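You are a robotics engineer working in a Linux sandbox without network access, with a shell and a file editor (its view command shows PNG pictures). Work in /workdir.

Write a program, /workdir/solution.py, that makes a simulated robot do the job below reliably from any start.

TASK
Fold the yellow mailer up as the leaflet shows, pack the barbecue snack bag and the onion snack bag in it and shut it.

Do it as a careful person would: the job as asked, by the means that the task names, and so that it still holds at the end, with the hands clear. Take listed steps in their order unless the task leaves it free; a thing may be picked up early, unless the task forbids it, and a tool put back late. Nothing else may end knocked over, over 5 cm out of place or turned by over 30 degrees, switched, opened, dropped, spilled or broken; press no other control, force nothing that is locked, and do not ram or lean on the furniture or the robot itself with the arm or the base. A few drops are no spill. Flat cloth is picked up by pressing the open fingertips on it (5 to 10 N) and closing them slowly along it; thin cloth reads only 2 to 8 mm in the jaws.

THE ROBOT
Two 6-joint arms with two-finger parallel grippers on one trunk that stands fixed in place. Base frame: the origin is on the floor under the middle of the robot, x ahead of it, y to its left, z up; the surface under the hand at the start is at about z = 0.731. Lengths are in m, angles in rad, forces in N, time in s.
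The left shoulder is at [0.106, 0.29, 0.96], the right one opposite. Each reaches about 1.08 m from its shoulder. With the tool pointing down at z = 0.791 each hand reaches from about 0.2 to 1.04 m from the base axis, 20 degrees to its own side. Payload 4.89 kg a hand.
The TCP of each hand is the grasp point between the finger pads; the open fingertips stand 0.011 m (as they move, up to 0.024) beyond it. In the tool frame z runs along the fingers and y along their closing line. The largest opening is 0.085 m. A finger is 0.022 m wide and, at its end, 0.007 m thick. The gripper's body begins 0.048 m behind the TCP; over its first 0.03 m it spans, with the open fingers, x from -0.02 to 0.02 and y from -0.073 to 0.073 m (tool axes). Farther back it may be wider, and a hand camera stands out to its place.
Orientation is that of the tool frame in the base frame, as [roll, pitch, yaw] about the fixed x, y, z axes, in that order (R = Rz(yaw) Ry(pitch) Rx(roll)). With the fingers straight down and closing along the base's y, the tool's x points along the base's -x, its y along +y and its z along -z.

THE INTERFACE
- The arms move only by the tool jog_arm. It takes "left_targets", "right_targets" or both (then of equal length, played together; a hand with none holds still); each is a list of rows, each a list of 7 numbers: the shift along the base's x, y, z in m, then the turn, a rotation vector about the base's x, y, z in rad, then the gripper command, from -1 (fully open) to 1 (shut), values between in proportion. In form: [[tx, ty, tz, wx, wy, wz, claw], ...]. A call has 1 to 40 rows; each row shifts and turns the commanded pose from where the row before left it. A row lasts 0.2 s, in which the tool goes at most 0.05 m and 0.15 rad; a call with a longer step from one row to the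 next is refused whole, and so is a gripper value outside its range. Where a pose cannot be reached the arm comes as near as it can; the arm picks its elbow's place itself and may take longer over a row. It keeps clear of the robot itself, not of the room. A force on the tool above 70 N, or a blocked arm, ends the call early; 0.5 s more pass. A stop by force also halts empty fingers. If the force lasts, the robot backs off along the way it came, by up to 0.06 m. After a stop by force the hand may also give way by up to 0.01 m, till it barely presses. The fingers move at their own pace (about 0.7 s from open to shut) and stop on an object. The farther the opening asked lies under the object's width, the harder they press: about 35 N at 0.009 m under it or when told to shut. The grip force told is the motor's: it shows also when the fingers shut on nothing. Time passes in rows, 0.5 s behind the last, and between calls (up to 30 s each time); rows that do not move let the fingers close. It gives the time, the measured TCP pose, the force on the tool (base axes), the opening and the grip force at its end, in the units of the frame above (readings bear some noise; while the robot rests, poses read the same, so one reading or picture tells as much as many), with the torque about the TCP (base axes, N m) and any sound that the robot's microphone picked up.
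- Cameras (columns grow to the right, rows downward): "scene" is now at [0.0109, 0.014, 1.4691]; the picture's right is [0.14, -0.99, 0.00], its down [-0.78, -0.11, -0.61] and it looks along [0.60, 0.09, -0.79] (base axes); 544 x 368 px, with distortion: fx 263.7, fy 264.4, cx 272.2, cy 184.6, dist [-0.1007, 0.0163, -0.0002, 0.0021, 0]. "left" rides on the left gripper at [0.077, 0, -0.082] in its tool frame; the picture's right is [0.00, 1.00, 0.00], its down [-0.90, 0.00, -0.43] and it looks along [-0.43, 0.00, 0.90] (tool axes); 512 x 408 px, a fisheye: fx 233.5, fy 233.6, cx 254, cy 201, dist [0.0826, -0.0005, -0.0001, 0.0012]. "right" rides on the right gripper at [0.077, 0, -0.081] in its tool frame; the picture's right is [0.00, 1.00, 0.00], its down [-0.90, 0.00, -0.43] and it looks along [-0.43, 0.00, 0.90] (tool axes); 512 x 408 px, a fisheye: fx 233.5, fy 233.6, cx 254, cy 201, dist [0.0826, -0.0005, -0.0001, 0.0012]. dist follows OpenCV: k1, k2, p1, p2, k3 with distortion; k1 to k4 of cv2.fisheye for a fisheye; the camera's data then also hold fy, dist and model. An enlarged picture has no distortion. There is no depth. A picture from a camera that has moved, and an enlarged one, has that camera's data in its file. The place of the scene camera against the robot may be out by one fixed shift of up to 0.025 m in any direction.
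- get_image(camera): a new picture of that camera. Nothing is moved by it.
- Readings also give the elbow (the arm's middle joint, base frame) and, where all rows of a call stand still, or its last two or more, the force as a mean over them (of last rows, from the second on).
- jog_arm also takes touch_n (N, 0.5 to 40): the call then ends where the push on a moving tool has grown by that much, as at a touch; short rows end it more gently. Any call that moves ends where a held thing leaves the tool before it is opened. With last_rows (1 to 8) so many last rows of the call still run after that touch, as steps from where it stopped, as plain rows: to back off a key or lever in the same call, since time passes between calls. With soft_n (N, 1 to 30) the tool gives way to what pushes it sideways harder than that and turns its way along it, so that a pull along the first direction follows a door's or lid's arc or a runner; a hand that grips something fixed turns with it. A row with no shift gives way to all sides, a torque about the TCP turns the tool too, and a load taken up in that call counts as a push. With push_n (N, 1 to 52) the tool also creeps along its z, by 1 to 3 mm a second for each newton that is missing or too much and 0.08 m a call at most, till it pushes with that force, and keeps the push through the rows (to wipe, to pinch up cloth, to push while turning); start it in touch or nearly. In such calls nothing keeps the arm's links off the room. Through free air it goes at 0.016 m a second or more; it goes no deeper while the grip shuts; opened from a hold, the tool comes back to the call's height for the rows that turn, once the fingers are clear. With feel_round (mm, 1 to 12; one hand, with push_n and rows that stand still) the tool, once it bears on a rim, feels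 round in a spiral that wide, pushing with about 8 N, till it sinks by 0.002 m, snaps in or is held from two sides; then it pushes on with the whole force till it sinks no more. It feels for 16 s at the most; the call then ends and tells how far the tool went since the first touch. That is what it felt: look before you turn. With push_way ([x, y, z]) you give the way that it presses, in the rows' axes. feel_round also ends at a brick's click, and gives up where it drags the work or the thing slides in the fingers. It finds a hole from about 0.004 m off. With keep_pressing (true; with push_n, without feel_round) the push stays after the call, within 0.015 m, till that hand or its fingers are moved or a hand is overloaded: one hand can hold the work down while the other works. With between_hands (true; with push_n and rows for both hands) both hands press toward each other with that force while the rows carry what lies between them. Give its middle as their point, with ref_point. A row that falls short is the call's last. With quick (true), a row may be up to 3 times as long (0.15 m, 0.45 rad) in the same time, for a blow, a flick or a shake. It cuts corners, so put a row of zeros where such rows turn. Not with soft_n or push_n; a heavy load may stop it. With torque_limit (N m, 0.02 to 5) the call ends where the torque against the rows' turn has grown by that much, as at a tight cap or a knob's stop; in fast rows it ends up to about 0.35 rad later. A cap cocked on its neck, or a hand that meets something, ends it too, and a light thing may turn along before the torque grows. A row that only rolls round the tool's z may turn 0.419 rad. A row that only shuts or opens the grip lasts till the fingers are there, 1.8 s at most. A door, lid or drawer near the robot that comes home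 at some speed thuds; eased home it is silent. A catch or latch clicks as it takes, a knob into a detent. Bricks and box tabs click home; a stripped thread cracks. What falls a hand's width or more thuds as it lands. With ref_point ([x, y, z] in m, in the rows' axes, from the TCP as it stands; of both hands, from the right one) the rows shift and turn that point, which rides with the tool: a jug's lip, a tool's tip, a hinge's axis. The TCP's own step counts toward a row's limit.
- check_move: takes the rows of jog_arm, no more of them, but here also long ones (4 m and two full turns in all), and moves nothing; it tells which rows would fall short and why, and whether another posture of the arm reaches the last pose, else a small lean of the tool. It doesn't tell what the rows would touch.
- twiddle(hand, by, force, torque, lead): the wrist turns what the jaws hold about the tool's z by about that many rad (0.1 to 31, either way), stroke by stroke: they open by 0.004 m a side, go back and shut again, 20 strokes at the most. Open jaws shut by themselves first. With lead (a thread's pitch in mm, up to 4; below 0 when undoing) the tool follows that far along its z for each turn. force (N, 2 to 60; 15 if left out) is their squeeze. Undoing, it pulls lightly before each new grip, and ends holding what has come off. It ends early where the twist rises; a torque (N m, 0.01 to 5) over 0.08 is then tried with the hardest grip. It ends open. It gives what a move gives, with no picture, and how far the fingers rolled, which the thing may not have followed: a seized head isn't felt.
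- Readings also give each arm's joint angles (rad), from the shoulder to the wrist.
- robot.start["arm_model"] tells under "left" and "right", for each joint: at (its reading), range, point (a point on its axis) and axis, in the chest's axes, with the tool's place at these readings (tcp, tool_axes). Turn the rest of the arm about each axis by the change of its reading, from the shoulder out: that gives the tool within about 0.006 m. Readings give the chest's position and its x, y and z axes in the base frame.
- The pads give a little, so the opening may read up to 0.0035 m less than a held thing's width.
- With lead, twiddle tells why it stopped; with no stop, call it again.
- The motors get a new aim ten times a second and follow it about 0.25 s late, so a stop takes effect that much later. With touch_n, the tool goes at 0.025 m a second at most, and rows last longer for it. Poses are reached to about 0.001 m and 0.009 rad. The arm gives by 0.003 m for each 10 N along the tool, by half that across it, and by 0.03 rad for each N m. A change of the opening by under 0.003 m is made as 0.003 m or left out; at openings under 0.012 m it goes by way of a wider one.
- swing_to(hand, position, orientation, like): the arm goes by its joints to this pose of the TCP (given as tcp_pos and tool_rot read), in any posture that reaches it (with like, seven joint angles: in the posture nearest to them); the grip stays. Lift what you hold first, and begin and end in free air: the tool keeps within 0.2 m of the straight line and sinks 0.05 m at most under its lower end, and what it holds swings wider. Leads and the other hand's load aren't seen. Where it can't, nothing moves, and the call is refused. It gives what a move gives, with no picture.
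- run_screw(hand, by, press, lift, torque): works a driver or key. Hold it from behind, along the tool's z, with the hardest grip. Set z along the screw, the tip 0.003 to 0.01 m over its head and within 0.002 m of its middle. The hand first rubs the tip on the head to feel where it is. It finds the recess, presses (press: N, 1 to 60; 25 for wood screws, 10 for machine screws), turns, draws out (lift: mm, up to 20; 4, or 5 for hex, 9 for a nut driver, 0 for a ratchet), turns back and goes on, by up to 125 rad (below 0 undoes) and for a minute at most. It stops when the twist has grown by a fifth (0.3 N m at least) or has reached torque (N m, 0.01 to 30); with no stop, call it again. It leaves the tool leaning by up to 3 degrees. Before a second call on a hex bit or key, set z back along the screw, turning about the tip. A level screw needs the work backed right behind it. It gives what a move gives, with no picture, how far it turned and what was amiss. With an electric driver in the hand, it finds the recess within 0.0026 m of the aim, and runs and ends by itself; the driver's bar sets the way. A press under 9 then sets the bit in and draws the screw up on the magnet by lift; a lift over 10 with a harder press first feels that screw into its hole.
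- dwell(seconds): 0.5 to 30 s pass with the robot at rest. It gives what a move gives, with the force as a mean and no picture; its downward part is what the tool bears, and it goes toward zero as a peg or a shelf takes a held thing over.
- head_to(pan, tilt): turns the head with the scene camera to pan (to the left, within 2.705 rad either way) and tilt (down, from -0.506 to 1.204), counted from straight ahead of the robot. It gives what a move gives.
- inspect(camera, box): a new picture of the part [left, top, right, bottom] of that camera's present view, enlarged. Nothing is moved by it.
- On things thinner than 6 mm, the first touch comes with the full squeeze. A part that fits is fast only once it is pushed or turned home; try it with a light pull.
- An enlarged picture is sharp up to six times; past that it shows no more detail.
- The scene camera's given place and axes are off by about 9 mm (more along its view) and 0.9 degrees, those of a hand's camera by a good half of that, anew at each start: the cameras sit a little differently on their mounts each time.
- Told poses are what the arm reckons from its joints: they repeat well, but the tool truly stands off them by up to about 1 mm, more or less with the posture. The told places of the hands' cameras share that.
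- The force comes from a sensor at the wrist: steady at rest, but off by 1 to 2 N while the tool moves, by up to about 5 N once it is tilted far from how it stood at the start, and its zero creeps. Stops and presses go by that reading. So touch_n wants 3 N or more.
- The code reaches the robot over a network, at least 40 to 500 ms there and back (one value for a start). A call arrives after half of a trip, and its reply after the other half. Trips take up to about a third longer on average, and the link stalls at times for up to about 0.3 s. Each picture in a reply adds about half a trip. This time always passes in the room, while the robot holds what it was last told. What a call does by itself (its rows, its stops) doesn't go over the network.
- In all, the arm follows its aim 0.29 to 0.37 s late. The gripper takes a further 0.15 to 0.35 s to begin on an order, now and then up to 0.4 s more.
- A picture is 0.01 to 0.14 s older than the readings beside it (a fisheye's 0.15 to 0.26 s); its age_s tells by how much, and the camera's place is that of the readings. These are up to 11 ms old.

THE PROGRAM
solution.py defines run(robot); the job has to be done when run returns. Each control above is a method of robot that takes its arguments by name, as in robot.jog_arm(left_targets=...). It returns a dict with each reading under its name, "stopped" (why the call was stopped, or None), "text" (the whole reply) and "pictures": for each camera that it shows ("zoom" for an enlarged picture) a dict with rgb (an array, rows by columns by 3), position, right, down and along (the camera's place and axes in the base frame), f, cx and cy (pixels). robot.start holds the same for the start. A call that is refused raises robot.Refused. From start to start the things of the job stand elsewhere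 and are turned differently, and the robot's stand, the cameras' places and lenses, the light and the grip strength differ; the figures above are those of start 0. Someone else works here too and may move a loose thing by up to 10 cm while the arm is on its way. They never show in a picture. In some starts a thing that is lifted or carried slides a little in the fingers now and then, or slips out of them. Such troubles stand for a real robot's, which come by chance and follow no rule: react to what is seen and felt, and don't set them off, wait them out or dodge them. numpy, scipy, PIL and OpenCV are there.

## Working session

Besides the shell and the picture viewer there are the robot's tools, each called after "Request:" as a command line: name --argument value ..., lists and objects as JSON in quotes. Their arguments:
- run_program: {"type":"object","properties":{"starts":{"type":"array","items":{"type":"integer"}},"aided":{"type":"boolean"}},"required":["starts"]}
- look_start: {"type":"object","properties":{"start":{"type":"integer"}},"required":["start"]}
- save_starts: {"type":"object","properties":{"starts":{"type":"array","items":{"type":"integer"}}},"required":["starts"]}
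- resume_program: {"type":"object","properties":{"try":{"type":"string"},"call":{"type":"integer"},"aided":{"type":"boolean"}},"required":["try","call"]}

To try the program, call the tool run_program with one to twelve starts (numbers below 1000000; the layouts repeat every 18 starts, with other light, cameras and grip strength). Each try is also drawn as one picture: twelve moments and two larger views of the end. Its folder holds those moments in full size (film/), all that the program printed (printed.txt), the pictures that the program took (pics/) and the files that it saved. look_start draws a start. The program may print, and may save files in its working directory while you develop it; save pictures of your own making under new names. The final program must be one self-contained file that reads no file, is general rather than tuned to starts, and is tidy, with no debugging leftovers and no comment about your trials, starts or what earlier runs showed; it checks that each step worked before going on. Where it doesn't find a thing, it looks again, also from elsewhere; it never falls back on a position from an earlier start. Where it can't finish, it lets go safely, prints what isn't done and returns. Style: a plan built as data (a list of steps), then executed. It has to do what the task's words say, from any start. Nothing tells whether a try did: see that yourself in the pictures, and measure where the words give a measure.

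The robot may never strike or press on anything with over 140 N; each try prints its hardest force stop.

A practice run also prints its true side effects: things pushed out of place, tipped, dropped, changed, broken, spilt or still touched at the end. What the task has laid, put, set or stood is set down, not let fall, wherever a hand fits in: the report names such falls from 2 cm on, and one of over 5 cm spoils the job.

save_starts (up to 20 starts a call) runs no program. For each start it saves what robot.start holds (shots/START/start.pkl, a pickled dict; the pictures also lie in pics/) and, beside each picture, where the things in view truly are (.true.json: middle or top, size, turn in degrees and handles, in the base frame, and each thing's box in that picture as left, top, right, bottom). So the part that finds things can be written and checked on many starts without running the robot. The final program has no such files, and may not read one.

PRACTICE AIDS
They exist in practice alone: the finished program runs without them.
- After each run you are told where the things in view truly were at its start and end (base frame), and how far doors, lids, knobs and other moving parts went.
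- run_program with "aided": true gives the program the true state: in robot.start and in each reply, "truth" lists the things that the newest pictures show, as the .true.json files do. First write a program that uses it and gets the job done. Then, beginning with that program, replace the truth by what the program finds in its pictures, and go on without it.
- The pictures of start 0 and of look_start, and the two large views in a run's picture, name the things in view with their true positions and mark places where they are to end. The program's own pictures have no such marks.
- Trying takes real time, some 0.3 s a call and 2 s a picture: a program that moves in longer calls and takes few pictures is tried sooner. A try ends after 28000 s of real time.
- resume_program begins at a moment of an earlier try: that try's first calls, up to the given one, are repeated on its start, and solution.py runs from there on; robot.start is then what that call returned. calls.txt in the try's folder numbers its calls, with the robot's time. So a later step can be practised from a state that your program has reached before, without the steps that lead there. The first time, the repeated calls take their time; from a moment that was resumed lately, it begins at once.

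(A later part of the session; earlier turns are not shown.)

```bash
cd /workdir && wc -l src/*.py && cat src/a_geometry.py src/b_vision.py
```

```text
  339 src/a_geometry.py
  274 src/b_vision.py
  228 src/c_motions.py
  103 src/d_arms.py
  438 src/e_job.py
   89 src/f_plan.py
 1471 total
"""Folds the yellow mailer, packs the two snack bags in it and shuts it.

Lengths are in metres and angles in degrees. The mailer's frame has its origin under the middle of its
bottom, x to its right and y toward its lid; the table's frame has x along its front edge and y inward.
"""
import re
from collections import namedtuple
from contextlib import suppress
from functools import lru_cache, partial
from itertools import chain
from operator import itemgetter

import cv2
import numpy as np
from scipy.spatial.transform import Rotation

HANDS = ('left', 'right')
SIDE = {-1: 'left', 1: 'right'}


class Trouble(Exception):
    """A step did not go as planned."""


# ---------------------------------------------------------------- geometry

def unit(v):
    v = np.asarray(v, float)
    return v / (np.linalg.norm(v, axis=-1, keepdims=True) + 1e-12)


def pose(p, R=np.eye(3)):
    T = np.eye(4)
    T[:3, :3], T[:3, 3] = R, p
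    return T


def inverse(T):
    return pose(-T[:3, 3] @ T[:3, :3], T[:3, :3].T)


def put(T, points):
    return np.asarray(points, float) @ T[:3, :3].T + T[:3, 3]


def turned(axis, angle):
    return cv2.Rodrigues(unit(axis) * np.radians(angle))[0]


def about(point, axis, angle):
    R = turned(axis, angle)
    return pose(point - R @ point, R)


def flat(x, y, yaw=0.0, z=0.0):
    return pose([x, y, z], turned([0, 0, 1], yaw))


def yaw_of(T):
    return np.degrees(np.arctan2(T[1, 0], T[0, 0]))


def difference(A, B):
    """The shift and the rotation vector that lead from pose A to pose B."""
    return B[:3, 3] - A[:3, 3], Rotation.from_matrix(B[:3, :3] @ A[:3, :3].T).as_rotvec()


def blend(A, B, part):
    shift, turn = difference(A, B)
    return pose(A[:3, 3] + shift * part, cv2.Rodrigues(turn * part)[0] @ A[:3, :3])


def between(keys, step):
    """Rows from key row to key row, their first column at most step apart."""
    rows = [np.array(keys[0], float)]
    for a, b in zip(keys, keys[1:]):
        rows += list(np.linspace(a, b, max(1, int(np.ceil(abs(b[0] - a[0]) / step))) + 1)[1:])
    return rows


def raised(T, height):
    return pose([0, 0, height]) @ T


def backed(T, way):
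    return T @ pose([0, 0, -way])


# ---------------------------------------------------------------- the mailer

Panel = namedtuple('Panel', 'parent out crease outline')
CARD = 0.002


def die_cut():
    """The blank's panels: what each hangs on, its way outward, its crease's place and its outline."""
    def panel(parent, out, crease, outline, sx=1, sy=1):
        return Panel(parent, np.array([*out, 0.0]), crease / 1000, np.array(outline) * [sx, sy] / 1000)

    def box(x0, x1, y0, y1):
        return [(x0, y0), (x1, y0), (x1, y1), (x0, y1)]

    def arc(x, y, radius, start, end):
        return [(x + radius * np.cos(a), y + radius * np.sin(a)) for a in np.radians(np.linspace(start, end, 5))]

    ear = [(83.4, 126), (110, 124), (134.5, 109.5), (134.5, 63), (130, 58), (83.4, 57.5)]
    wing = [(77.5, 129), (90, 131), (105, 139), (122, 153), (140, 175), (140, 210), (77.5, 231)]
    inner = [(162.6, -53.5), (232.5, -50.5), (232.5, 50.5), (162.6, 53.5)]
    flap = [(-73, 238), (73, 238)] + arc(53, 284, 20, 0, 90) + arc(-53, 284, 20, 90, 180)
    panels = {'bottom': panel(None, (0, 0), 0, box(-85.8, 85.8, -56, 56)),
              'front': panel('bottom', (0, -1), 56, box(-83.4, 83.4, -56, -128)[:3] + arc(0, -128, 10, 0, 180) + [(-83.4, -128)]),
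              'back': panel('bottom', (0, 1), 56, box(-83.4, 83.4, 56, 128)),
              'lid': panel('back', (0, 1), 128, box(-77.5, 77.5, 128, 238)),
              'flap': panel('lid', (0, 1), 238, flap)}
    for s, side in SIDE.items():
        panels[side + ' front ear'] = panel('front', (s, 0), 83.4, ear, s, -1)
        panels[side + ' back ear'] = panel('back', (s, 0), 83.4, ear, s)
        panels[side + ' outer'] = panel('bottom', (s, 0), 85.8, box(85.8, 157.8, -56, 56), s)
        panels[side + ' top'] = panel(side + ' outer', (s, 0), 157.8, box(157.8, 162.6, -54, 54), s)
        panels[side + ' inner'] = panel(side + ' top', (s, 0), 162.6, inner, s)
        panels[side + ' wing'] = panel('lid', (s, 0), 77.5, wing, s)
    return panels


PANELS = die_cut()


def panel_pose(name, angles):
    """Where the flat panel goes in the mailer's frame at these crease angles."""
    panel = PANELS[name]
    if panel.parent is None:
        return np.eye(4)
    T = panel_pose(panel.parent, angles)
    if not angles.get(name):
        return T
    return T @ about(panel.out * panel.crease + [0, 0, CARD / 2], [panel.out[1], -panel.out[0], 0], angles[name])


def riders(name):
    """The panel and all that hang on it."""
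    return [name] + [rider for other, panel in PANELS.items() if panel.parent == name for rider in riders(other)]


@lru_cache(None)
def panel_rim(name):
    """Points all round the flat panel, and which of them lie on a cut edge."""
    outline = PANELS[name].outline
    rim = np.vstack([np.linspace(a, b, int(np.linalg.norm(b - a) / 0.004) + 1, endpoint=False)
                     for a, b in zip(outline, np.roll(outline, -1, 0))])
    creased = [abs(rim @ panel.out[:2] - panel.crease) < 0.004 for other, panel in PANELS.items() if name in (other, panel.parent)]
    return np.c_[rim, np.full(len(rim), CARD / 2)], ~np.any(creased, 0)


def place_of(state):
    """A thing's pose. Its state is a dict: its shape, x, y, z, yaw and whatever else the shape takes."""
    return flat(state['x'], state['y'], state['yaw'], state['z'])


def mailer_shape(state):
    """A shape gives, for each flat part, its pose, its outline and its thickness."""
    M = place_of(state)
    return {name: (M @ panel_pose(name, state), panel.outline, CARD) for name, panel in PANELS.items()}


# ---------------------------------------------------------------- the bags and their holder

BAG = (0.064, 0.026, 0.098)
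PLATE = (0.09, 0.124, 0.018)
POCKET = (0.075, 0.037, 0.048)
POCKET_Y = 0.033


def rectangle(width, height):
    return np.array([(-1, -1), (1, -1), (1, 1), (-1, 1)]) * [width / 2, height / 2]


def block(name, T, size):
    """The top and the sides of a block that stands at T."""
    faces = {name: (T @ pose([0, 0, size[2]]), rectangle(*size[:2]), 0)}
    for i in range(4):
        side = flat(0, 0, 90 * i) @ pose([0, size[1 - i % 2] / 2, size[2] / 2], turned([1, 0, 0], 90))
        faces[f'{name} {i}'] = (T @ side, rectangle(size[i % 2], size[2]), 0)
    return faces


def pillow(name, T):
    """Slices through a bag whose middle is at T and whose faces look along z."""
    return {f'{name} {level}': (T @ pose([0, 0, level * BAG[1] / 2]), rectangle(BAG[0], BAG[2]) * (1 - 0.55 * level ** 2), 0)
            for level in (-0.9, -0.6, -0.3, 0, 0.3, 0.6, 0.9)}


def pocket_pose(state, s):
    """The upright frame of the bag in pocket s, leaning as the bag does."""
    return place_of(state) @ flat(0, s * POCKET_Y) @ about([0, 0, 0.033], [1, 0, 0], state.get(('lean', s), 0))


def holder_shape(state):
    H = place_of(state)
    faces = block('plate', H, PLATE)
    for s in (-1, 1):
        faces.update(block(f'pocket {s}', H @ flat(0, s * POCKET_Y), POCKET))
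    for s in state['filled']:
        faces.update(pillow(f'bag {s}', pocket_pose(state, s) @ pose([0, 0, PLATE[2] + BAG[2] / 2], turned([1, 0, 0], 90))))
    return faces


def lying_bag_shape(state):
    return pillow('bag', raised(place_of(state), BAG[1] / 2))


# ---------------------------------------------------------------- hands and arms

def axes(z, x):
    z = unit(z)
    x = unit(x - z * (z @ x))
    return np.column_stack([x, np.cross(z, x), z])


def tool(lean_x=0, lean_y=0, camera=-90):
    """Tool axes with the wrist leaning toward +x and +y, and the camera on the given bearing."""
    lean_x, lean_y, camera = np.radians([lean_x, lean_y, camera])
    return axes([-np.tan(lean_x), -np.tan(lean_y), -1], [np.cos(camera), np.sin(camera), 0])


def tip_length(width):
    """How far the fingertips stand beyond the TCP at this opening."""
    return np.sqrt(0.0575 ** 2 - (width / 2 - 0.0057) ** 2) - 0.0335


def finger(point, R, width=0.0, side=0):
    """The TCP pose with one fingertip (side 0: the middle of both) at the point."""
    return pose(point - R @ [0, side * (width / 2 + 0.0037), tip_length(width)], R)


def half_finger(direction, R, side):
    return abs(direction @ R[:, 0]) * 0.011 + abs(direction @ R[:, 1]) * (0.0037 if side else 0.0075)


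def against(P, u, v, R, width=0.0, side=0):
    """The TCP pose with the fingertip on the outer face of the panel placed at P."""
    normal = -P[:3, 2]
    return finger(put(P, [u, v, 0]) + normal * half_finger(normal, R, side), R, width, side)


def under(P, u, v, out, R, depth):
    """The TCP pose with the shut fingers depth beyond the edge point (u, v), under the panel placed at P."""
    normal, along = -P[:3, 2], R[:, 2]
    if along @ normal <= 0:
        return against(P, u - out[0] * depth, v - out[1] * depth, R)
    away = unit(np.cross(np.cross(P[:3, :2] @ out, normal), along))
    away *= np.sign(away @ normal)
    return finger(put(P, [u, v, 0]) + along * depth + away * half_finger(away, R, 0), R)


def handed(T, s):
    """A tool pose meant for the mailer's right side, for side s."""
    return T if s > 0 else np.diag([-1.0, 1, 1, 1]) @ T @ np.diag([1.0, -1, 1, 1])


def arm_posture(hand, poses):
    """For each tool pose, the six joint angles and the arm's course from the shoulder to the gripper."""
    mirror = np.array([1, -1 if hand == 'left' else 1, 1])
    x, z, tcp = (poses[:, :3, i] * mirror for i in (0, 2, 3))
    base, up, upper, fore = np.array([0.06, -0.42, 0.96]), np.array([0, 0, 1.0]), 0.425, 0.392

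    def dot(a, b):
        return (a * b).sum(-1, keepdims=True)

    wrist = tcp - 0.242 * z
    dx, dy = (wrist - base)[:, :1], (wrist - base)[:, 1:2]
    pan = np.arctan2(dy, dx) - np.arcsin(np.minimum(1, 0.134 / np.hypot(dx, dy)))
    ahead = np.hstack([np.cos(pan), np.sin(pan), 0 * pan])
    across = np.cross(up, ahead)
    pitch = np.arctan2(-dot(z, ahead), -dot(z, up))
    link = np.cos(pitch) * ahead - np.sin(pitch) * up
    knuckle = wrist - 0.1 * link
    far, high = dot(knuckle - base, ahead), dot(knuckle - base, up)
    bend = np.arccos(np.clip((far ** 2 + high ** 2 - upper ** 2 - fore ** 2) / (2 * upper * fore), -1, 1))
    lift = np.arctan2(far, high) - np.arctan2(fore * np.sin(bend), upper + fore * np.cos(bend))
    elbow = base + upper * (np.sin(lift) * ahead + np.cos(lift) * up)
    joints = [pan, lift, bend, lift + bend - pitch, np.arccos(np.clip(dot(z, across), -1, 1)),
              np.arctan2(dot(np.cross(x, link), z), -dot(link, x))]
    course = [base + 0.138 * across, elbow + 0.138 * across, elbow + 0.007 * across,
              knuckle - 0.127 * across, knuckle, wrist, tcp - 0.1 * z]
    return np.hstack(joints), np.stack(course, 1) * mirror


def joint_room(hand, poses):
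    """About how far each tool pose lies inside the arm's reach."""
    joints, course = arm_posture(hand, poses)
    low, high = np.array([-2.9, -1.6, -9, -1.1, 0.2, -3.0]), np.array([2.9, 1.9, 2.8, 4.7, 2.92, 3.0])
    stretch = np.linalg.norm(course[:, 4] - course[:, 0], axis=1)
    return np.minimum(0.2 * np.minimum(joints - low, high - joints).min(1), 0.812 - stretch)


def detour(hand, A, B):
    """The full turn, if any, that takes the wrist round the other way from A to B, to keep it off its stop."""
    rolls = arm_posture(hand, np.array([blend(A, B, part) for part in np.linspace(0, 1, 7)]))[0][:, 5]
    return np.round(np.diff(rolls) / (2 * np.pi)).sum() * (360 if hand == 'right' else -360)


def hand_balls(poses, width):
    """For each tool pose, balls (x, y, z, radius) that cover the gripper."""
    tip = tip_length(width)
    balls = [(0, 0, -0.085, 0.047), (0.055, 0, -0.095, 0.025), (0.083, 0, -0.094, 0.027), (-0.045, 0, -0.098, 0.028)]
    for s in (-1, 1):
        balls += [(0, s * (width / 2 + out), tip - back, radius) for out, back, radius in
                  ((0.004, 0.012, 0.012), (0.004, 0.027, 0.013), (0.015, 0.046, 0.022))]
        balls.append((0, s * (0.034 + width / 5), -0.055, 0.024))
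    balls = np.array(balls)
    placed = np.c_[balls[:, :3], np.ones(len(balls))] @ poses.transpose(0, 2, 1)
    placed[..., 3] = balls[:, 3]
    return placed


def arm_balls(hand, poses):
    """For each tool pose, balls that cover the arm up to its gripper."""
    radii, counts = (0.075, 0.075, 0.068, 0.055, 0.058, 0.058, 0.045), (8, 2, 8, 3, 2, 4)
    course = np.dstack([arm_posture(hand, poses)[1], np.tile(radii, (len(poses), 1))])
    return np.hstack([np.linspace(course[:, i], course[:, i + 1], n, endpoint=False, axis=1) for i, n in enumerate(counts)])


def body_balls(hand, poses, width=0.04):
    return np.hstack([arm_balls(hand, poses), hand_balls(poses, width)])


def gaps(these, those):
    """For each pose, the least gap between two sets of balls."""
    apart = np.linalg.norm(these[:, :, None, :3] - those[:, None, :, :3], axis=-1)
    return (apart - these[:, :, None, 3] - those[:, None, :, 3]).min((1, 2))


def trunk_room(balls):
    """How far an arm keeps from the robot's crossbeam, its camera mast and its own shoulder."""
    x, y, z, radius = np.moveaxis(balls[:, 8:], -1, 0)
    beam, mast = np.hypot(np.maximum(x - 0.173, 0), np.maximum(z - 0.806, 0)), np.hypot(x + 0.09, y) - 0.033
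    return min((np.minimum(beam, mast) - radius).min(), gaps(balls[:, :7], balls[:, 18:]).min() - 0.012)


# ---------------------------------------------------------------- pictures

def mount_keys(camera):
    return [(camera, i) for i in range(6)]


def sample(image, pixels):
    """The image's values at these pixels."""
    at = pixels.reshape(-1, 2).astype(np.float32)
    padded = np.resize(at, (-(-len(at) // 1024), 1024, 2))
    values = cv2.remap(image, padded, None, cv2.INTER_LINEAR, borderMode=cv2.BORDER_REPLICATE)
    return values.reshape(-1, *image.shape[2:])[:len(at)].reshape(pixels.shape[:-1] + image.shape[2:])


def plane_grid(T, x0, x1, y0, y1, step):
    """Points of the plane z = 0 of the frame T: x along the columns, y along the rows."""
    x, y = np.meshgrid(np.arange(x0, x1, step), np.arange(y0, y1, step))
    return put(T, np.stack([x, y, 0 * x], -1))


def warmth(rgb):
    """Red over blue: low on the grey table, in light or shade, and high on card, wood and snacks."""
    return np.log((rgb[..., 0] + 6) / (rgb[..., 2] + 6))


class View:
    """A picture, its camera and the parts of the robot that may hide things in it."""

    def __init__(self, camera, picture, balls):
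        self.camera, self.data, self.balls = camera, picture, balls
        self.rgb = np.asarray(picture['rgb'], np.float32)
        self.told = pose(picture['position'], np.column_stack([picture[k] for k in ('right', 'down', 'along')]))
        self.grey = np.median(warmth(self.rgb))

    def place(self, state):
        """The camera's pose, put right by what is known of its mount."""
        error = np.array([state.get(key, 0.0) for key in mount_keys(self.camera)])
        return self.told @ pose(error[:3], cv2.Rodrigues(np.radians(error[3:]))[0])

    def pixels(self, points, state):
        x, y, z = np.moveaxis(put(inverse(self.place(state)), points), -1, 0)
        data, k = self.data, self.data.get('dist')
        if data.get('model') == 'fisheye':
            r = np.hypot(x, y) + 1e-12
            a = np.arctan2(r, z)
            scale = a * np.polyval([*k[3::-1], 1], a * a) / r
            x, y = x * scale, y * scale
        else:
            x, y = x / np.maximum(z, 0.01), y / np.maximum(z, 0.01)
            if k is not None:
                r2 = x * x + y * y
                scale = np.polyval([k[4], k[1], k[0], 1], np.minimum(r2, 2.5))
                x, y = (x * scale + 2 * k[2] * x * y + k[3] * (r2 + 2 * x * x),
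                        y * scale + k[2] * (r2 + 2 * y * y) + 2 * k[3] * x * y)
        return np.stack([data['cx'] + data['f'] * x - 0.5, data['cy'] + data.get('fy', data['f']) * y - 0.5], -1)

    def shows(self, points, state):
        """Which of the points lie in the picture, with no part of the robot before them."""
        eye = self.place(state)
        rays = points - eye[:3, 3]
        far, rays = np.linalg.norm(rays, axis=-1), unit(rays)
        at = self.pixels(points, state)
        shown = (at > 3).all(-1) & (at < np.array(self.rgb.shape[1::-1]) - 4).all(-1) & (rays @ eye[:3, 2] > 0.55)
        for ball in self.balls:
            middle = ball[:3] - eye[:3, 3]
            if np.linalg.norm(middle) > ball[3] + 0.02:
                along = np.clip(rays @ middle, 0, far)
                shown &= middle @ middle - 2 * along * (rays @ middle) + along ** 2 > ball[3] ** 2
        return shown

    def colours(self, points, state):
        return sample(self.rgb, self.pixels(points, state))

    def balance(self, table, state):
        """Takes the table's own warmth as grey."""
        grid = plane_grid(table, -0.4, 0.5, 0.04, 0.42, 0.01)
        shown = self.shows(grid, state)
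        if shown.sum() > 50:
            self.grey = np.percentile(warmth(self.colours(grid[shown], state)), 25)

    def warm(self, rgb, state):
        """From 0 for the table's colour to 1 for the thing's."""
        return np.clip((warmth(rgb) - self.grey) / state['contrast'] * 2 - 0.5, 0, 1)

    def covers(self, points, state):
        """Which of the points have the thing in their line of sight."""
        faces = [self.pixels(put(T, outline), state) for _, T, outline in shown_faces(state, self.place(state)[:3, 3])]
        mask = cv2.dilate(filled(self.rgb.shape[:2], faces), np.ones((5, 5)))
        return sample(mask, self.pixels(points, state)) > 0

    def scale(self, point, state):
        """Pixels to the metre at that point."""
        return self.data['f'] / np.linalg.norm(point - self.place(state)[:3, 3], axis=-1)


# ---------------------------------------------------------------- finding things

def shown_faces(state, eye):
    """For each part of a thing: its name, its pose and the outline of its face toward the eye."""
    for name, (T, outline, thickness) in state['shape'](state).items():
        face = thickness if (eye - T[:3, 3]) @ T[:3, 2] > 0 else 0.0
        yield name, T, np.c_[outline, np.full(len(outline), face)]


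def filled(shape, polygons):
    mask = np.zeros(shape, np.uint8)
    for polygon in polygons:
        cv2.fillPoly(mask, [np.round(np.clip(polygon, -9999, 9999) * 16).astype(np.int32)], 1, shift=4)
    return mask


def search(view, state, span, yaws, others=(), allowed=None):
    """The place within span at which the thing's shape best covers warm colour, and how well it does."""
    step = 0.004
    eye, middle = view.place(state)[:3, 3], place_of(state)[:3, 3]
    shadows = {}
    for yaw in yaws:
        corners = [put(T, outline) - eye for _, T, outline in shown_faces({**state, 'yaw': yaw}, eye)]
        shadows[yaw] = [(eye + rays * (middle[2] - eye[2]) / rays[:, 2:] - middle)[:, :2] / step for rays in corners]
    half, span = min(150, 8 + int(max(abs(np.vstack(s)).max() for s in shadows.values()))), int(span / step)
    grid = plane_grid(pose(middle), *np.array([-span - half, span + half + 0.5] * 2) * step, step)
    shown = view.shows(grid, state)
    for other in others:
        shown &= ~view.covers(grid, other)
    warm = ((2 * view.warm(view.colours(grid, state), state) - 1) * shown).astype(np.float32)
    places = grid[half:-half, half:-half]
    mask = None if allowed is None else allowed(places).astype(np.uint8)
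    found = []
    for yaw in yaws:
        shape = filled((2 * half + 1,) * 2, [shadow + half for shadow in shadows[yaw]])
        pattern = (2.0 * shape - cv2.dilate(shape, np.ones((11, 11)))).astype(np.float32)
        _, score, _, at = cv2.minMaxLoc(cv2.matchTemplate(warm, pattern, cv2.TM_CCORR), mask)
        found.append((score / abs(pattern).sum(), yaw, *places[at[::-1]][:2]))
    score, yaw, x, y = max(found)
    return {**state, 'x': x, 'y': y, 'yaw': yaw}, score


def outline_marks(view, state):
    """Points on a thing's silhouette: their parts, their places on these, their pixels and normals."""
    names, spots, points, ahead, polygons = [], [], [], [], []
    for name, T, outline in shown_faces(state, view.place(state)[:3, 3]):
        ring = []
        for a, b in zip(outline, np.roll(outline, -1, 0)):
            n = int(np.linalg.norm(b - a) / 0.005) + 1
            along = a + (b - a) * (np.arange(n)[:, None] + 0.5) / n
            ring += [a, *along]
            names += [name] * n
            spots.append(along)
            points.append(put(T, along))
            ahead.append(put(T, along + unit(b - a) * 0.001))
        polygons.append(view.pixels(put(T, ring), state))
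    spots, points, ahead = np.vstack(spots), np.vstack(points), np.vstack(ahead)
    at = view.pixels(points, state)
    normals = unit((view.pixels(ahead, state) - at)[:, ::-1] * [1, -1])
    mask = filled(view.rgb.shape[:2], polygons).astype(np.float32)
    aside = normals[:, None] * np.array([2, 3.5, 5])[:, None]
    plus, minus = (sample(mask, at[:, None] + s * aside).mean(1) for s in (1, -1))
    keep = (abs(plus - minus) > 0.9) & view.shows(points, state)
    normals *= np.sign(minus - plus)[:, None]
    return np.array(names)[keep], spots[keep], at[keep], normals[keep], view.scale(points[keep], state)


def warm_edges(view, at, normals, reach, state):
    """How many pixels out from each mark the warm colour ends (nan where it does not)."""
    steps = np.arange(-np.ceil(reach.max()) - 4, np.ceil(reach.max()) + 4.1, 0.5)
    lines = at[:, None] + steps[:, None] * normals[:, None]
    beside = (normals[:, ::-1] * [1, -1])[:, None]
    rgb = np.mean([sample(view.rgb, lines + k * beside) for k in (-1, 0, 1)], 0)
    drop = cv2.filter2D(view.warm(rgb, state), -1, np.array([[1.0] * 6 + [0] * 3 + [-1.0] * 6]) / 6)
    best = np.argmax(drop * (1 - 0.4 * (steps / reach[:, None]) ** 2) * (abs(steps) <= reach[:, None]), 1)
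    rows = np.arange(len(at))
    excess = rgb[..., 0] - np.exp(view.grey) * rgb[..., 2]
    slope = np.maximum(-np.gradient(excess, axis=1), 0) ** 2 * (abs(steps - steps[best][:, None]) <= 2.5)
    return np.where(drop[rows, best] > 0.4, slope @ steps / (slope.sum(1) + 1e-9), np.nan)


def solve(misses, state, start, spreads):
    """One robust Gauss-Newton step on the keys of spreads, which hold them near their values in start."""
    keys, spread = list(spreads), np.array(list(spreads.values()), float)
    miss = misses(state)
    slopes = np.column_stack([(misses({**state, k: state.get(k, 0.0) + 1e-3 * spreads[k]}) - miss) / 1e-3 for k in keys])
    strayed = np.array([state.get(k, 0.0) - start.get(k, 0.0) for k in keys]) / spread
    step = np.zeros(len(keys))
    for _ in range(4):
        weighted = slopes.T / (1 + (miss + slopes @ step) ** 2)
        step = -np.linalg.solve(weighted @ slopes + np.eye(len(keys)), weighted @ miss + strayed)
    return {**state, **{k: state.get(k, 0.0) + d for k, d in zip(keys, step * spread)}}


def fit(views, state, spreads, reaches=(0.02, 0.014, 0.009, 0.006, 0.004, 0.003)):
    """Fits the keys of spreads to the thing's edges; also tells, mark by mark, whether they fit."""
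    start = state
    for reach in reaches:
        seen, fits = [], []
        for view in views:
            parts, spots, at, normals, scale = outline_marks(view, state)
            if len(at):
                offsets = warm_edges(view, at, normals, np.maximum(reach * scale, 2.5), state)
                ok = np.isfinite(offsets)
                seen.append((view, parts[ok], spots[ok], (at + offsets[:, None] * normals)[ok],
                             (normals / np.maximum(0.2 * reach * scale, 0.5)[:, None])[ok]))
                fits += list(abs(np.nan_to_num(offsets, nan=99)) < np.maximum(0.0025 * scale, 1.2))

        def misses(trial):
            shape = trial['shape'](trial)
            out = [np.zeros(0)]
            for view, parts, spots, edges, normals in seen:
                points = np.zeros_like(spots)
                for name in set(parts):
                    points[parts == name] = put(shape[name][0], spots[parts == name])
                out.append(((view.pixels(points, trial) - edges) * normals).sum(1))
            return np.concatenate(out)

        state = solve(misses, state, start, spreads)
    return state, np.array(fits, bool)


def hidden(points, eye, shape):
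    """Which of the points lie behind a part of the shape."""
    behind = np.zeros(len(points), bool)
    for T, outline, _ in shape.values():
        start, ends = put(inverse(T), eye), put(inverse(T), points)
        crossings = (start + (ends - start) * start[2] / (start[2] - ends[:, 2:] + 1e-12))[:, :2]
        inside = ((crossings > outline.min(0)) & (crossings < outline.max(0))).all(1)
        behind |= inside & (ends[:, 2] * np.sign(start[2]) < -0.004)
    return behind


def edge_strength(view, state, shape, name):
    """For the points in sight on a panel's cut edges: from 0 on plain colour to 1 on a sharp line."""
    rim, cut = panel_rim(name)
    points = put(shape[name][0], rim)
    at = view.pixels(points, state)
    along = unit(np.roll(at, -1, 0) - np.roll(at, 1, 0))
    lines = at[:, None] + np.arange(-2, 2.1)[:, None] * (along[:, ::-1] * [1, -1])[:, None]
    light = np.log(np.array([sample(view.rgb, lines + k * along[:, None]) for k in (-2, 0, 2)]) + 20)
    sharp = np.ptp(light.mean(0), axis=1).max(1) - np.ptp(light.mean(2), axis=0).max(1)
    return np.clip(sharp / 0.15, 0, 1)[cut & view.shows(points, state) & ~hidden(points, view.place(state)[:3, 3], shape)]


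def crease_angle(views, state, name):
    """The angle at which the edges of a panel and its riders best match the pictures."""
    def match(angle):
        shape = mailer_shape({**state, name: angle})
        return sum((edge_strength(view, state, shape, rider) - 0.5).sum() for view in views for rider in riders(name))

    angles = np.arange(-24, 121, 3)
    matches = np.array([match(angle) for angle in angles])
    weights = np.exp((matches - matches.max()) / 6) * (abs(angles - angles[matches.argmax()]) < 10)
    return fit(views, {**state, name: np.average(angles, weights=weights)}, {name: 2}, (0.012, 0.006, 0.003))[0][name]


def find_table(view, state, near=None):
    """The table's frame, from the step in brightness at its front edge."""
    def steps(frame, y0, y1, pitch):
        ys, xs = np.arange(y0, y1, pitch), np.arange(-0.3, 0.3, 0.01)
        grid = put(frame, np.stack(np.meshgrid(xs, ys, 0), -1)[:, :, 0])
        shown, light = view.shows(grid, state), np.log(view.colours(grid, state)[..., 2] + 6)
        rise = np.clip(light[2:] - light[:-2], -0.3, 0.3) * (shown[2:] & shown[:-2])
        return ys[1:-1], rise.sum(1) / np.maximum(shown[1:-1].sum(1), 20)

    if near is None:
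        frames, band = [place_of({**state, 'yaw': yaw}) for yaw in np.arange(-130, -50, 0.5)], (-0.4, 0, 0.004)
    else:
        frames, band = [near @ flat(0, 0, turn) for turn in np.arange(-3, 3, 0.1)], (-0.07, 0.07, 0.002)
    frame = max(frames, key=lambda frame: (np.maximum(steps(frame, *band)[1], 0) ** 3).sum())
    ys, rise = steps(frame, *band)
    # The top's front face gives two steps; the edge is the inner one.
    peaks = (rise > 0.3 * rise.max()) & (rise >= np.roll(rise, 1)) & (abs(ys - ys[rise.argmax()]) < 0.025)
    if rise.max() < 0.08:
        raise Trouble("the table's edge is not to be seen")
    return frame @ flat(0, ys[peaks].max())
```

```bash
cd /workdir && cat src/c_motions.py src/d_arms.py
```

```text
# ---------------------------------------------------------------- motions, in the mailer's frame
# Each function takes the crease angles and gives a list of moves, the first of them through free air.
# Card springs back, so a panel is folded well past its goal and kept there for some seconds.

Move = namedtuple('Move', 'paths widths speed wait press holds', defaults=[{}, 0.2, 0, 0, False])


def move(hand, path=(), width=None, **how):
    """A move of one hand. At its end it may wait, press down with a force, or have to hold something."""
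    widths = {} if width is None else {hand: np.atleast_1d(width)}
    return Move({hand: np.reshape(path, (-1, 4, 4))}, widths, **how)


def together(first, second):
    return first._replace(paths={**first.paths, **second.paths}, widths={**first.widths, **second.widths})


def on_side(s, *motions):
    """Motions written for work on the right side, for side s."""
    other = dict(zip(HANDS, HANDS[::s]))

    def mirrored(motion, angles):
        angles = {re.sub('left|right', lambda side: other[side[0]], name): angles[name] for name in PANELS if name in angles}
        return [m._replace(paths={other[hand]: handed(path, s) for hand, path in m.paths.items()},
                           widths={other[hand]: widths for hand, widths in m.widths.items()}) for m in motion(angles)]

    return [partial(mirrored, motion) for motion in motions]


def pin(hand, T, width, force, via):
    return [move(hand, [*via, backed(raised(T, 0.008), 0.035)], width), move(hand, raised(T, 0.008), speed=0.08),
            move(hand, raised(T, -0.004), speed=0.03, press=force)]


def grasp(hand, T, width, way, via=()):
    return [move(hand, [*via, backed(T, way)], width), move(hand, T, speed=0.12), move(hand, width=0, wait=0.4, holds=True)]


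def release(hand, T, way):
    return [move(hand, width=0.036, wait=0.4), move(hand, backed(T, way))]


def overfold(hand, place, keys, back_to, way, via=()):
    """Pushes a small panel through the key rows (its angle first), and lets it spring back."""
    rows = between(keys, 12)
    path = [place(*row) for row in rows]
    home = [T for T, row in zip(path, rows) if row[0] > back_to][::-1]
    return [move(hand, [*via, backed(path[0], way)], 0), move(hand, path[0], speed=0.15),
            move(hand, path, speed=0.1, wait=5), move(hand, [*home, backed(home[-1], way)])]


FRONT_PIN = finger([-0.04, 0.068, 0.005], tool(-30, 0, 180), 0.05)
BACK_PIN = finger([-0.146, -0.015, 0.007], tool(-36, 0, 180), 0.05)
RIM_PIN = finger([0.0903, -0.012, 0.0714], tool(35, 0, 0), 0.04)


def pin_for_front(angles):
    return pin('left', FRONT_PIN, 0.05, 18, [raised(FRONT_PIN, 0.12)])


def raise_front(angles):
    """Lifts the front wall where it overhangs the table."""
    R = tool(20, -28, 0)
    lifting = [under(panel_pose('front', {'front': a}), 0.055, -0.128, (0, -1), R, 0.02) for a in range(0, 61, 6)]
    pushing = [against(panel_pose('front', {'front': a}), 0.05, -0.108, R) for a in np.linspace(66, 156, 12)]
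    outside = pose([0, -0.022, 0]) @ lifting[0]
    return [move('right', [raised(outside, 0.14), raised(outside, 0.06)], 0), move('right', outside, speed=0.07),
            move('right', lifting, speed=0.08), move('right', pushing, speed=0.1, wait=6),
            move('right', [*pushing[:0:-1], backed(pushing[1], 0.1)]), move('left', backed(FRONT_PIN, 0.16))]


def pin_for_back(angles):
    return pin('right', BACK_PIN, 0.05, 18, [raised(BACK_PIN, 0.12)])


def raise_back(angles):
    """Lifts the tuck flap where it overhangs the table, and works down the lid to the back wall."""
    def lifting(a, depth):
        return under(panel_pose('back', {'back': a}), -0.04, 0.304, (0, 1), tool(20, 30 + a * 24 / 35, 75), depth)

    def pushing(a, u, v, *lean):
        return against(panel_pose('back', {'back': a}), u, v, tool(*lean))

    keys = [(40, -0.04, 0.271, 20, 54, 75), (50, -0.035, 0.251, 18, 54, 76), (65, -0.03, 0.206, 15, 52, 78),
            (80, -0.03, 0.156, 12, 50, 80), (92, -0.03, 0.114, 10, 45, 82), (150, -0.03, 0.11, 5, 25, 86)]
    home = [pushing(*row) for row in between([keys[-1], (74, -0.03, 0.112, 10, 48, 82)], 8)]
    outside, inside = (raised(lifting(0, depth), -0.004) for depth in (-0.02, 0.026))
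    return [move('left', [raised(outside, 0.14), raised(outside, 0.05)], 0), move('left', [outside, inside], speed=0.07),
            move('left', [lifting(a, 0.026 + a * 0.0001) for a in range(0, 36, 5)], speed=0.1),
            move('left', [pushing(*row) for row in between(keys, 4)], speed=0.1, wait=6),
            move('left', [*home, backed(home[-1], 0.1), finger([0, 0.25, 0.25], tool(0, 30, 100))]),
            move('right', raised(BACK_PIN, 0.13))]


def front_grip(angle, x, lean, camera):
    return panel_pose('front', {'front': angle - 90}) @ finger([x, -0.056, 0.036], tool(lean, 0, camera))


def hold_front(angles):
    T = front_grip(angles['front'], -0.035, -25, 180)
    return grasp('left', T, 0.045, 0.07, [backed(T, 0.15)]) + [move('left', front_grip(87, -0.035, -25, 180), speed=0.05)]


def fold_front_ear(angles):
    def place(a, u, *lean):
        return against(panel_pose('right front ear', {'front': 86, 'right front ear': a}), u, -0.098, tool(*lean))

    keys = [(-30, 0.1214, 20, -20, 0), (0, 0.1214, 20, -20, 0), (90, 0.1214, 25, 0, -10), (148, 0.1194, 25, 12, -20)]
    return overfold('right', place, keys, 65, 0.12) + release('left', front_grip(87, -0.035, -25, 180), 0.13)


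def lid_grip(angle, height):
    return panel_pose('back', {'back': angle - 90}) @ finger([-0.058, 0.056, height], tool(-50, 0, 180))


def hold_lid(angles, height=0.15):
    """Takes the lid by its left wing and sets it upright."""
    upright = [lid_grip(a, height) for a in np.linspace(angles['back'], 90, 4)]
    return grasp('left', upright[0], 0.06, 0.09, [backed(upright[0], 0.12)]) + [move('left', upright, speed=0.08)]


def fold_back_ear(angles):
    def place(a, u, v, *lean):
        return against(panel_pose('right back ear', {'back': 89, 'right back ear': a}), u, v, tool(*lean))

    keys = [(-25, 0.1224, 0.096, 45, 10, 0), (0, 0.1224, 0.096, 45, 6, 0), (45, 0.1224, 0.098, 44, -12, -5),
            (90, 0.1214, 0.101, 35, -19, -25), (125, 0.1204, 0.102, 26, -20, -45), (153, 0.1184, 0.102, 18, -24, -60)]
    return overfold('right', place, keys, 65, 0.1) + release('left', lid_grip(90, 0.15), 0.12)


def roll_side(angles):
    """Tips the mailer to get under its side panel, rolls that over the ears and presses its tabs home."""
    def panel(a, rolled=0):
        return panel_pose('right inner', {'right outer': a, 'right top': rolled / 2, 'right inner': rolled / 2})

    def lifting(a):
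        return under(panel(a), 0.2325, 0, (1, 0), tool(33), 0.022)

    def pushing(a, rolled, u, lean):
        return against(panel(a, rolled), u, -0.008, tool(lean), 0.055, 1)

    def astride(width, z):
        return finger([0.0875 - width / 2, -0.004, z], tool(), width)

    heel = -0.0858 if angles.get('left outer', 0) > 45 else -0.2325
    level = lid_grip(90, 0.15)
    tipped = about([heel, 0, 0], [0, -1, 0], np.degrees(0.045 / (0.2325 - heel))) @ level
    outside, aside = pose([0.035, 0, 0]) @ lifting(12), finger([0.17, -0.03, 0.17], tool(15))
    widths = np.linspace(0.051, 0.007, 12)
    rolling = [move('right', raised(outside, 0.12), 0), move('left', tipped, speed=0.06, holds=True),
               move('right', outside, speed=0.08), move('right', lifting(12), speed=0.07),
               together(move('right', lifting(20), speed=0.07), move('left', level)),
               move('right', [lifting(a) for a in range(25, 51, 5)], speed=0.1),
               move('right', pushing(64, 0, 0.205, 33), 0.055, speed=0.03),
               move('right', [pushing(*row) for row in between([(64, 0, 0.205, 33), (90, 0, 0.2, 28)], 5)], speed=0.1),
               move('right', [pushing(90, *row) for row in between([(0, 0.2, 28), (90, 0.205, 0)], 8)], speed=0.08)]
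    if min(angles.get('right outer', 0), angles.get('right top', 0)) > 70:
        rolling = [move('right', [aside, astride(0.055, 0.12)], 0.055)]
    return [*rolling, move('right', [astride(0.055, 0.066), astride(0.055, 0.025)], speed=0.06),
            move('right', [astride(width, 0.025) for width in widths], widths),
            move('right', width=0, wait=1.6), move('right', width=0.025),
            move('right', astride(0.008, 0.085)), move('right', width=0),
            move('right', astride(0.008, 0.07), speed=0.025, wait=0.4, press=13),
            move('right', [astride(0.008, 0.11), aside]), *release('left', level, 0.12)]


def wing_place(a, u, v, *lean):
    return against(panel_pose('right wing', {'back': 90, 'right wing': a}), u, v, tool(*lean))


def hold_lid_low(angles):
    return hold_lid(angles, 0.135)


def fold_first_wing(angles):
    keys = [(-25, 0.1235, 0.19, 20, 5), (0, 0.1235, 0.19, 20, 3), (90, 0.1235, 0.19, 20, -12), (156, 0.1215, 0.19, 15, -24)]
    return overfold('right', wing_place, keys, 65, 0.1) + release('left', lid_grip(90, 0.135), 0.12)


def fold_flap(angles):
    def place(a):
        return against(panel_pose('flap', {'back': 90, 'flap': a}), 0.025, 0.284, tool(22))

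    via = [finger([0.1, 0.02, 0.29], tool(22))]
    return overfold('right', place, [(-20,), (118,)], 50, 0.055, via) + release('left', lid_grip(90, 0.135), 0.12)


def flap_grip(angle):
    R = axes([-0.64, -0.77, 0], [0.77, -0.64, 0])
    return panel_pose('flap', {'back': 90, 'flap': angle}) @ finger([0.03, 0.272, 0.001], R)


def hold_flap(angles):
    via = [finger([0.12, -0.04, 0.27], tool(40, -30, -45))]
    return grasp('right', flap_grip(angles['flap']), 0.035, 0.08, via)


def fold_second_wing(angles):
    keys = [(-25, 0.1235, 0.184, 30, 5, -90), (0, 0.1235, 0.184, 30, 0, -90), (45, 0.1235, 0.184, 38, -15, -75),
            (90, 0.1235, 0.184, 42, -32, -60), (125, 0.1225, 0.184, 42, -45, -55), (157, 0.1215, 0.184, 36, -52, -60)]
    return (overfold('left', lambda *row: handed(wing_place(*row), -1), keys, 65, 0.1)
            + release('right', flap_grip(angles['flap']), 0.1))


def pin_rim(angles):
    return pin('right', RIM_PIN, 0.04, 11, [finger([0.18, -0.07, 0.2], tool(35, -10, 0)), backed(RIM_PIN, 0.08)])


def shut_lid(angles):
    """One finger leads the lid down while the other keeps the flap bent, till that is behind the front wall."""
    def on_lid(a, v, lean, width):
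        R = tool(0, -lean, 180)
        point = put(panel_pose('lid', {'back': 90, 'lid': a}), [-0.015, v, 0])
        return finger(point - R[:, 1] * width / 2, R, width)

    def astride(a, width=0.046, flap=116):
        short = width * np.cos(np.radians(180 - flap - 0.73 * a)) / np.sin(np.radians(flap))
        return a, 0.2395 - short, 0.27 * a, width

    leading = [on_lid(*astride(a)) for a in np.linspace(0, 63, 16)]
    opening = np.linspace(astride(63), (67, 0.191, 14, 0.075), 7)
    pressing = [on_lid(*row) for row in between([opening[-1], (91, 0.196, 0, 0.075)], 6)]
    return [move('left', [finger([-0.17, 0, 0.29], tool(-10, 0, -150)), raised(leading[0], 0.09)], 0.046),
            move('left', leading, speed=0.05), move('left', [on_lid(*row) for row in opening], opening[:, 3], speed=0.05),
            move('left', pressing, speed=0.025, wait=4), move('left', raised(pressing[-1], 0.08), speed=0.08),
            move('right', backed(RIM_PIN, 0.1))]


# ---------------------------------------------------------------- the robot

class Arms:
    """Turns moves into rows, and keeps the readings."""

    def __init__(self, robot):
        self.robot, self.reading = robot, robot.start
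        self.aim = {hand: self.measured(hand) for hand in HANDS}
        self.width = {hand: self.reading[hand + '_width'] for hand in HANDS}
        self.clicks = 0

    def measured(self, hand):
        return pose(self.reading[hand + '_tcp_pos'], Rotation.from_euler('xyz', self.reading[hand + '_tool_rot']).as_matrix())

    def miss(self, hand):
        return np.linalg.norm(difference(self.aim[hand], self.measured(hand))[0])

    def force(self, hand):
        return np.array(self.reading[hand + '_force'])

    def holds(self, hand):
        return self.reading[hand + '_gripper_force'] > 2.5 and self.reading[hand + '_width'] > 0.0008

    def call(self, control, **arguments):
        try:
            reply = getattr(self.robot, control)(**arguments)
        except self.robot.Refused as refusal:
            raise Trouble(f'{control} was refused: {refusal}')
        if 'left_tcp_pos' in reply:
            self.reading = reply
        self.clicks += sum(line.count('click') for line in reply['text'].split('\n') if 'heard' in line)
        return reply

    def view(self, camera, box=None):
        if box is None:
            picture = self.call('get_image', camera=camera)['pictures'][camera]
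        else:
            picture = self.call('inspect', camera=camera, box=[int(b) for b in box])['pictures']['zoom']
        balls = [body_balls(hand, self.measured(hand)[None], self.reading[hand + '_width'])[0] for hand in HANDS]
        return View(camera, picture, np.vstack(balls))

    def track(self, motion, frame):
        """The pose and the opening of each moving hand, row by row."""
        track = {hand: [] for hand in motion.paths}
        now = dict(self.aim)
        for i in range(max(1, *map(len, motion.paths.values()))):
            goal = {hand: frame @ path[min(i, len(path) - 1)] if len(path) else now[hand] for hand, path in motion.paths.items()}
            extra = {hand: detour(hand, now[hand], goal[hand]) for hand in goal}
            ways = [np.linalg.norm(difference(now[hand], goal[hand]), axis=1) + [0, np.radians(abs(extra[hand]))] for hand in goal]
            count = max(1, int(np.ceil(np.max(np.divide(ways, [motion.speed, 0.7])) / 0.2)))
            for hand in goal:
                widths = motion.widths.get(hand, [self.width[hand]])
                track[hand] += [(blend(now[hand], goal[hand], part) @ flat(0, 0, extra[hand] * part), widths[min(i, len(widths) - 1)])
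                                for part in np.arange(1, count + 1) / count]
            now.update(goal)
        return {hand: rows + rows[-1:] * round(motion.wait / 0.2) for hand, rows in track.items()}

    def follow(self, track, **options):
        """Runs a track. Tells whether a touch ended it."""
        while any(track.values()):
            targets = {}
            for hand, rows in track.items():
                targets[hand + '_targets'] = []
                for T, self.width[hand] in rows[:40]:
                    claw = np.clip(1 - self.width[hand] / 0.0425, -1, 1)
                    targets[hand + '_targets'].append([float(v) for v in np.r_[(*difference(self.aim[hand], T), claw)]])
                    self.aim[hand] = T
            reply = self.call('jog_arm', **targets, **options)
            astray = max(map(self.miss, track)) > 0.012
            if reply['stopped'] or astray:
                self.settle(track)
            done = 40
            if reply['stopped'] and 'held thing' in reply['text']:
                # Springy card that leaves a finger ends a call, too; what a hand really holds is checked elsewhere.
                row = re.search(r'in row (\d+)', reply['text'])
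                done = max(1, int(row.group(1)) - 1) if row else 1
                track = {hand: rows[:done] + self.way_back(hand, rows[done:] or rows[-1:]) for hand, rows in track.items()}
            elif reply['stopped'] and 'touch_n' in options:
                return True
            elif reply['stopped'] or astray:
                raise Trouble(f"an arm fell short of its way ({reply['stopped'] or 'out of reach'})")
            track = {hand: rows[done:] for hand, rows in track.items()}
        return False

    def settle(self, hands):
        """Takes the measured poses as the aims, as the robot does after a stop."""
        self.aim.update({hand: self.measured(hand) for hand in hands})

    def press(self, hand, force):
        """Sinks or lifts the hand by millimetres till it bears down with that force."""
        for _ in range(4):
            missing = force - self.force(hand)[2]
            if abs(missing) < 2.5:
                return
            self.follow(self.track(move(hand, raised(self.aim[hand], -min(missing / 2800, 0.0025)), wait=0.4), np.eye(4)))
        if abs(force - self.force(hand)[2]) > 6:
            raise Trouble('the fingers find nothing to press on')

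    def way_back(self, hand, rows):
        """Rows from where a stop left the hand onto the rest of its track."""
        return [(blend(self.aim[hand], rows[0][0], part), rows[0][1]) for part in (0.25, 0.5, 0.75)] + rows
```

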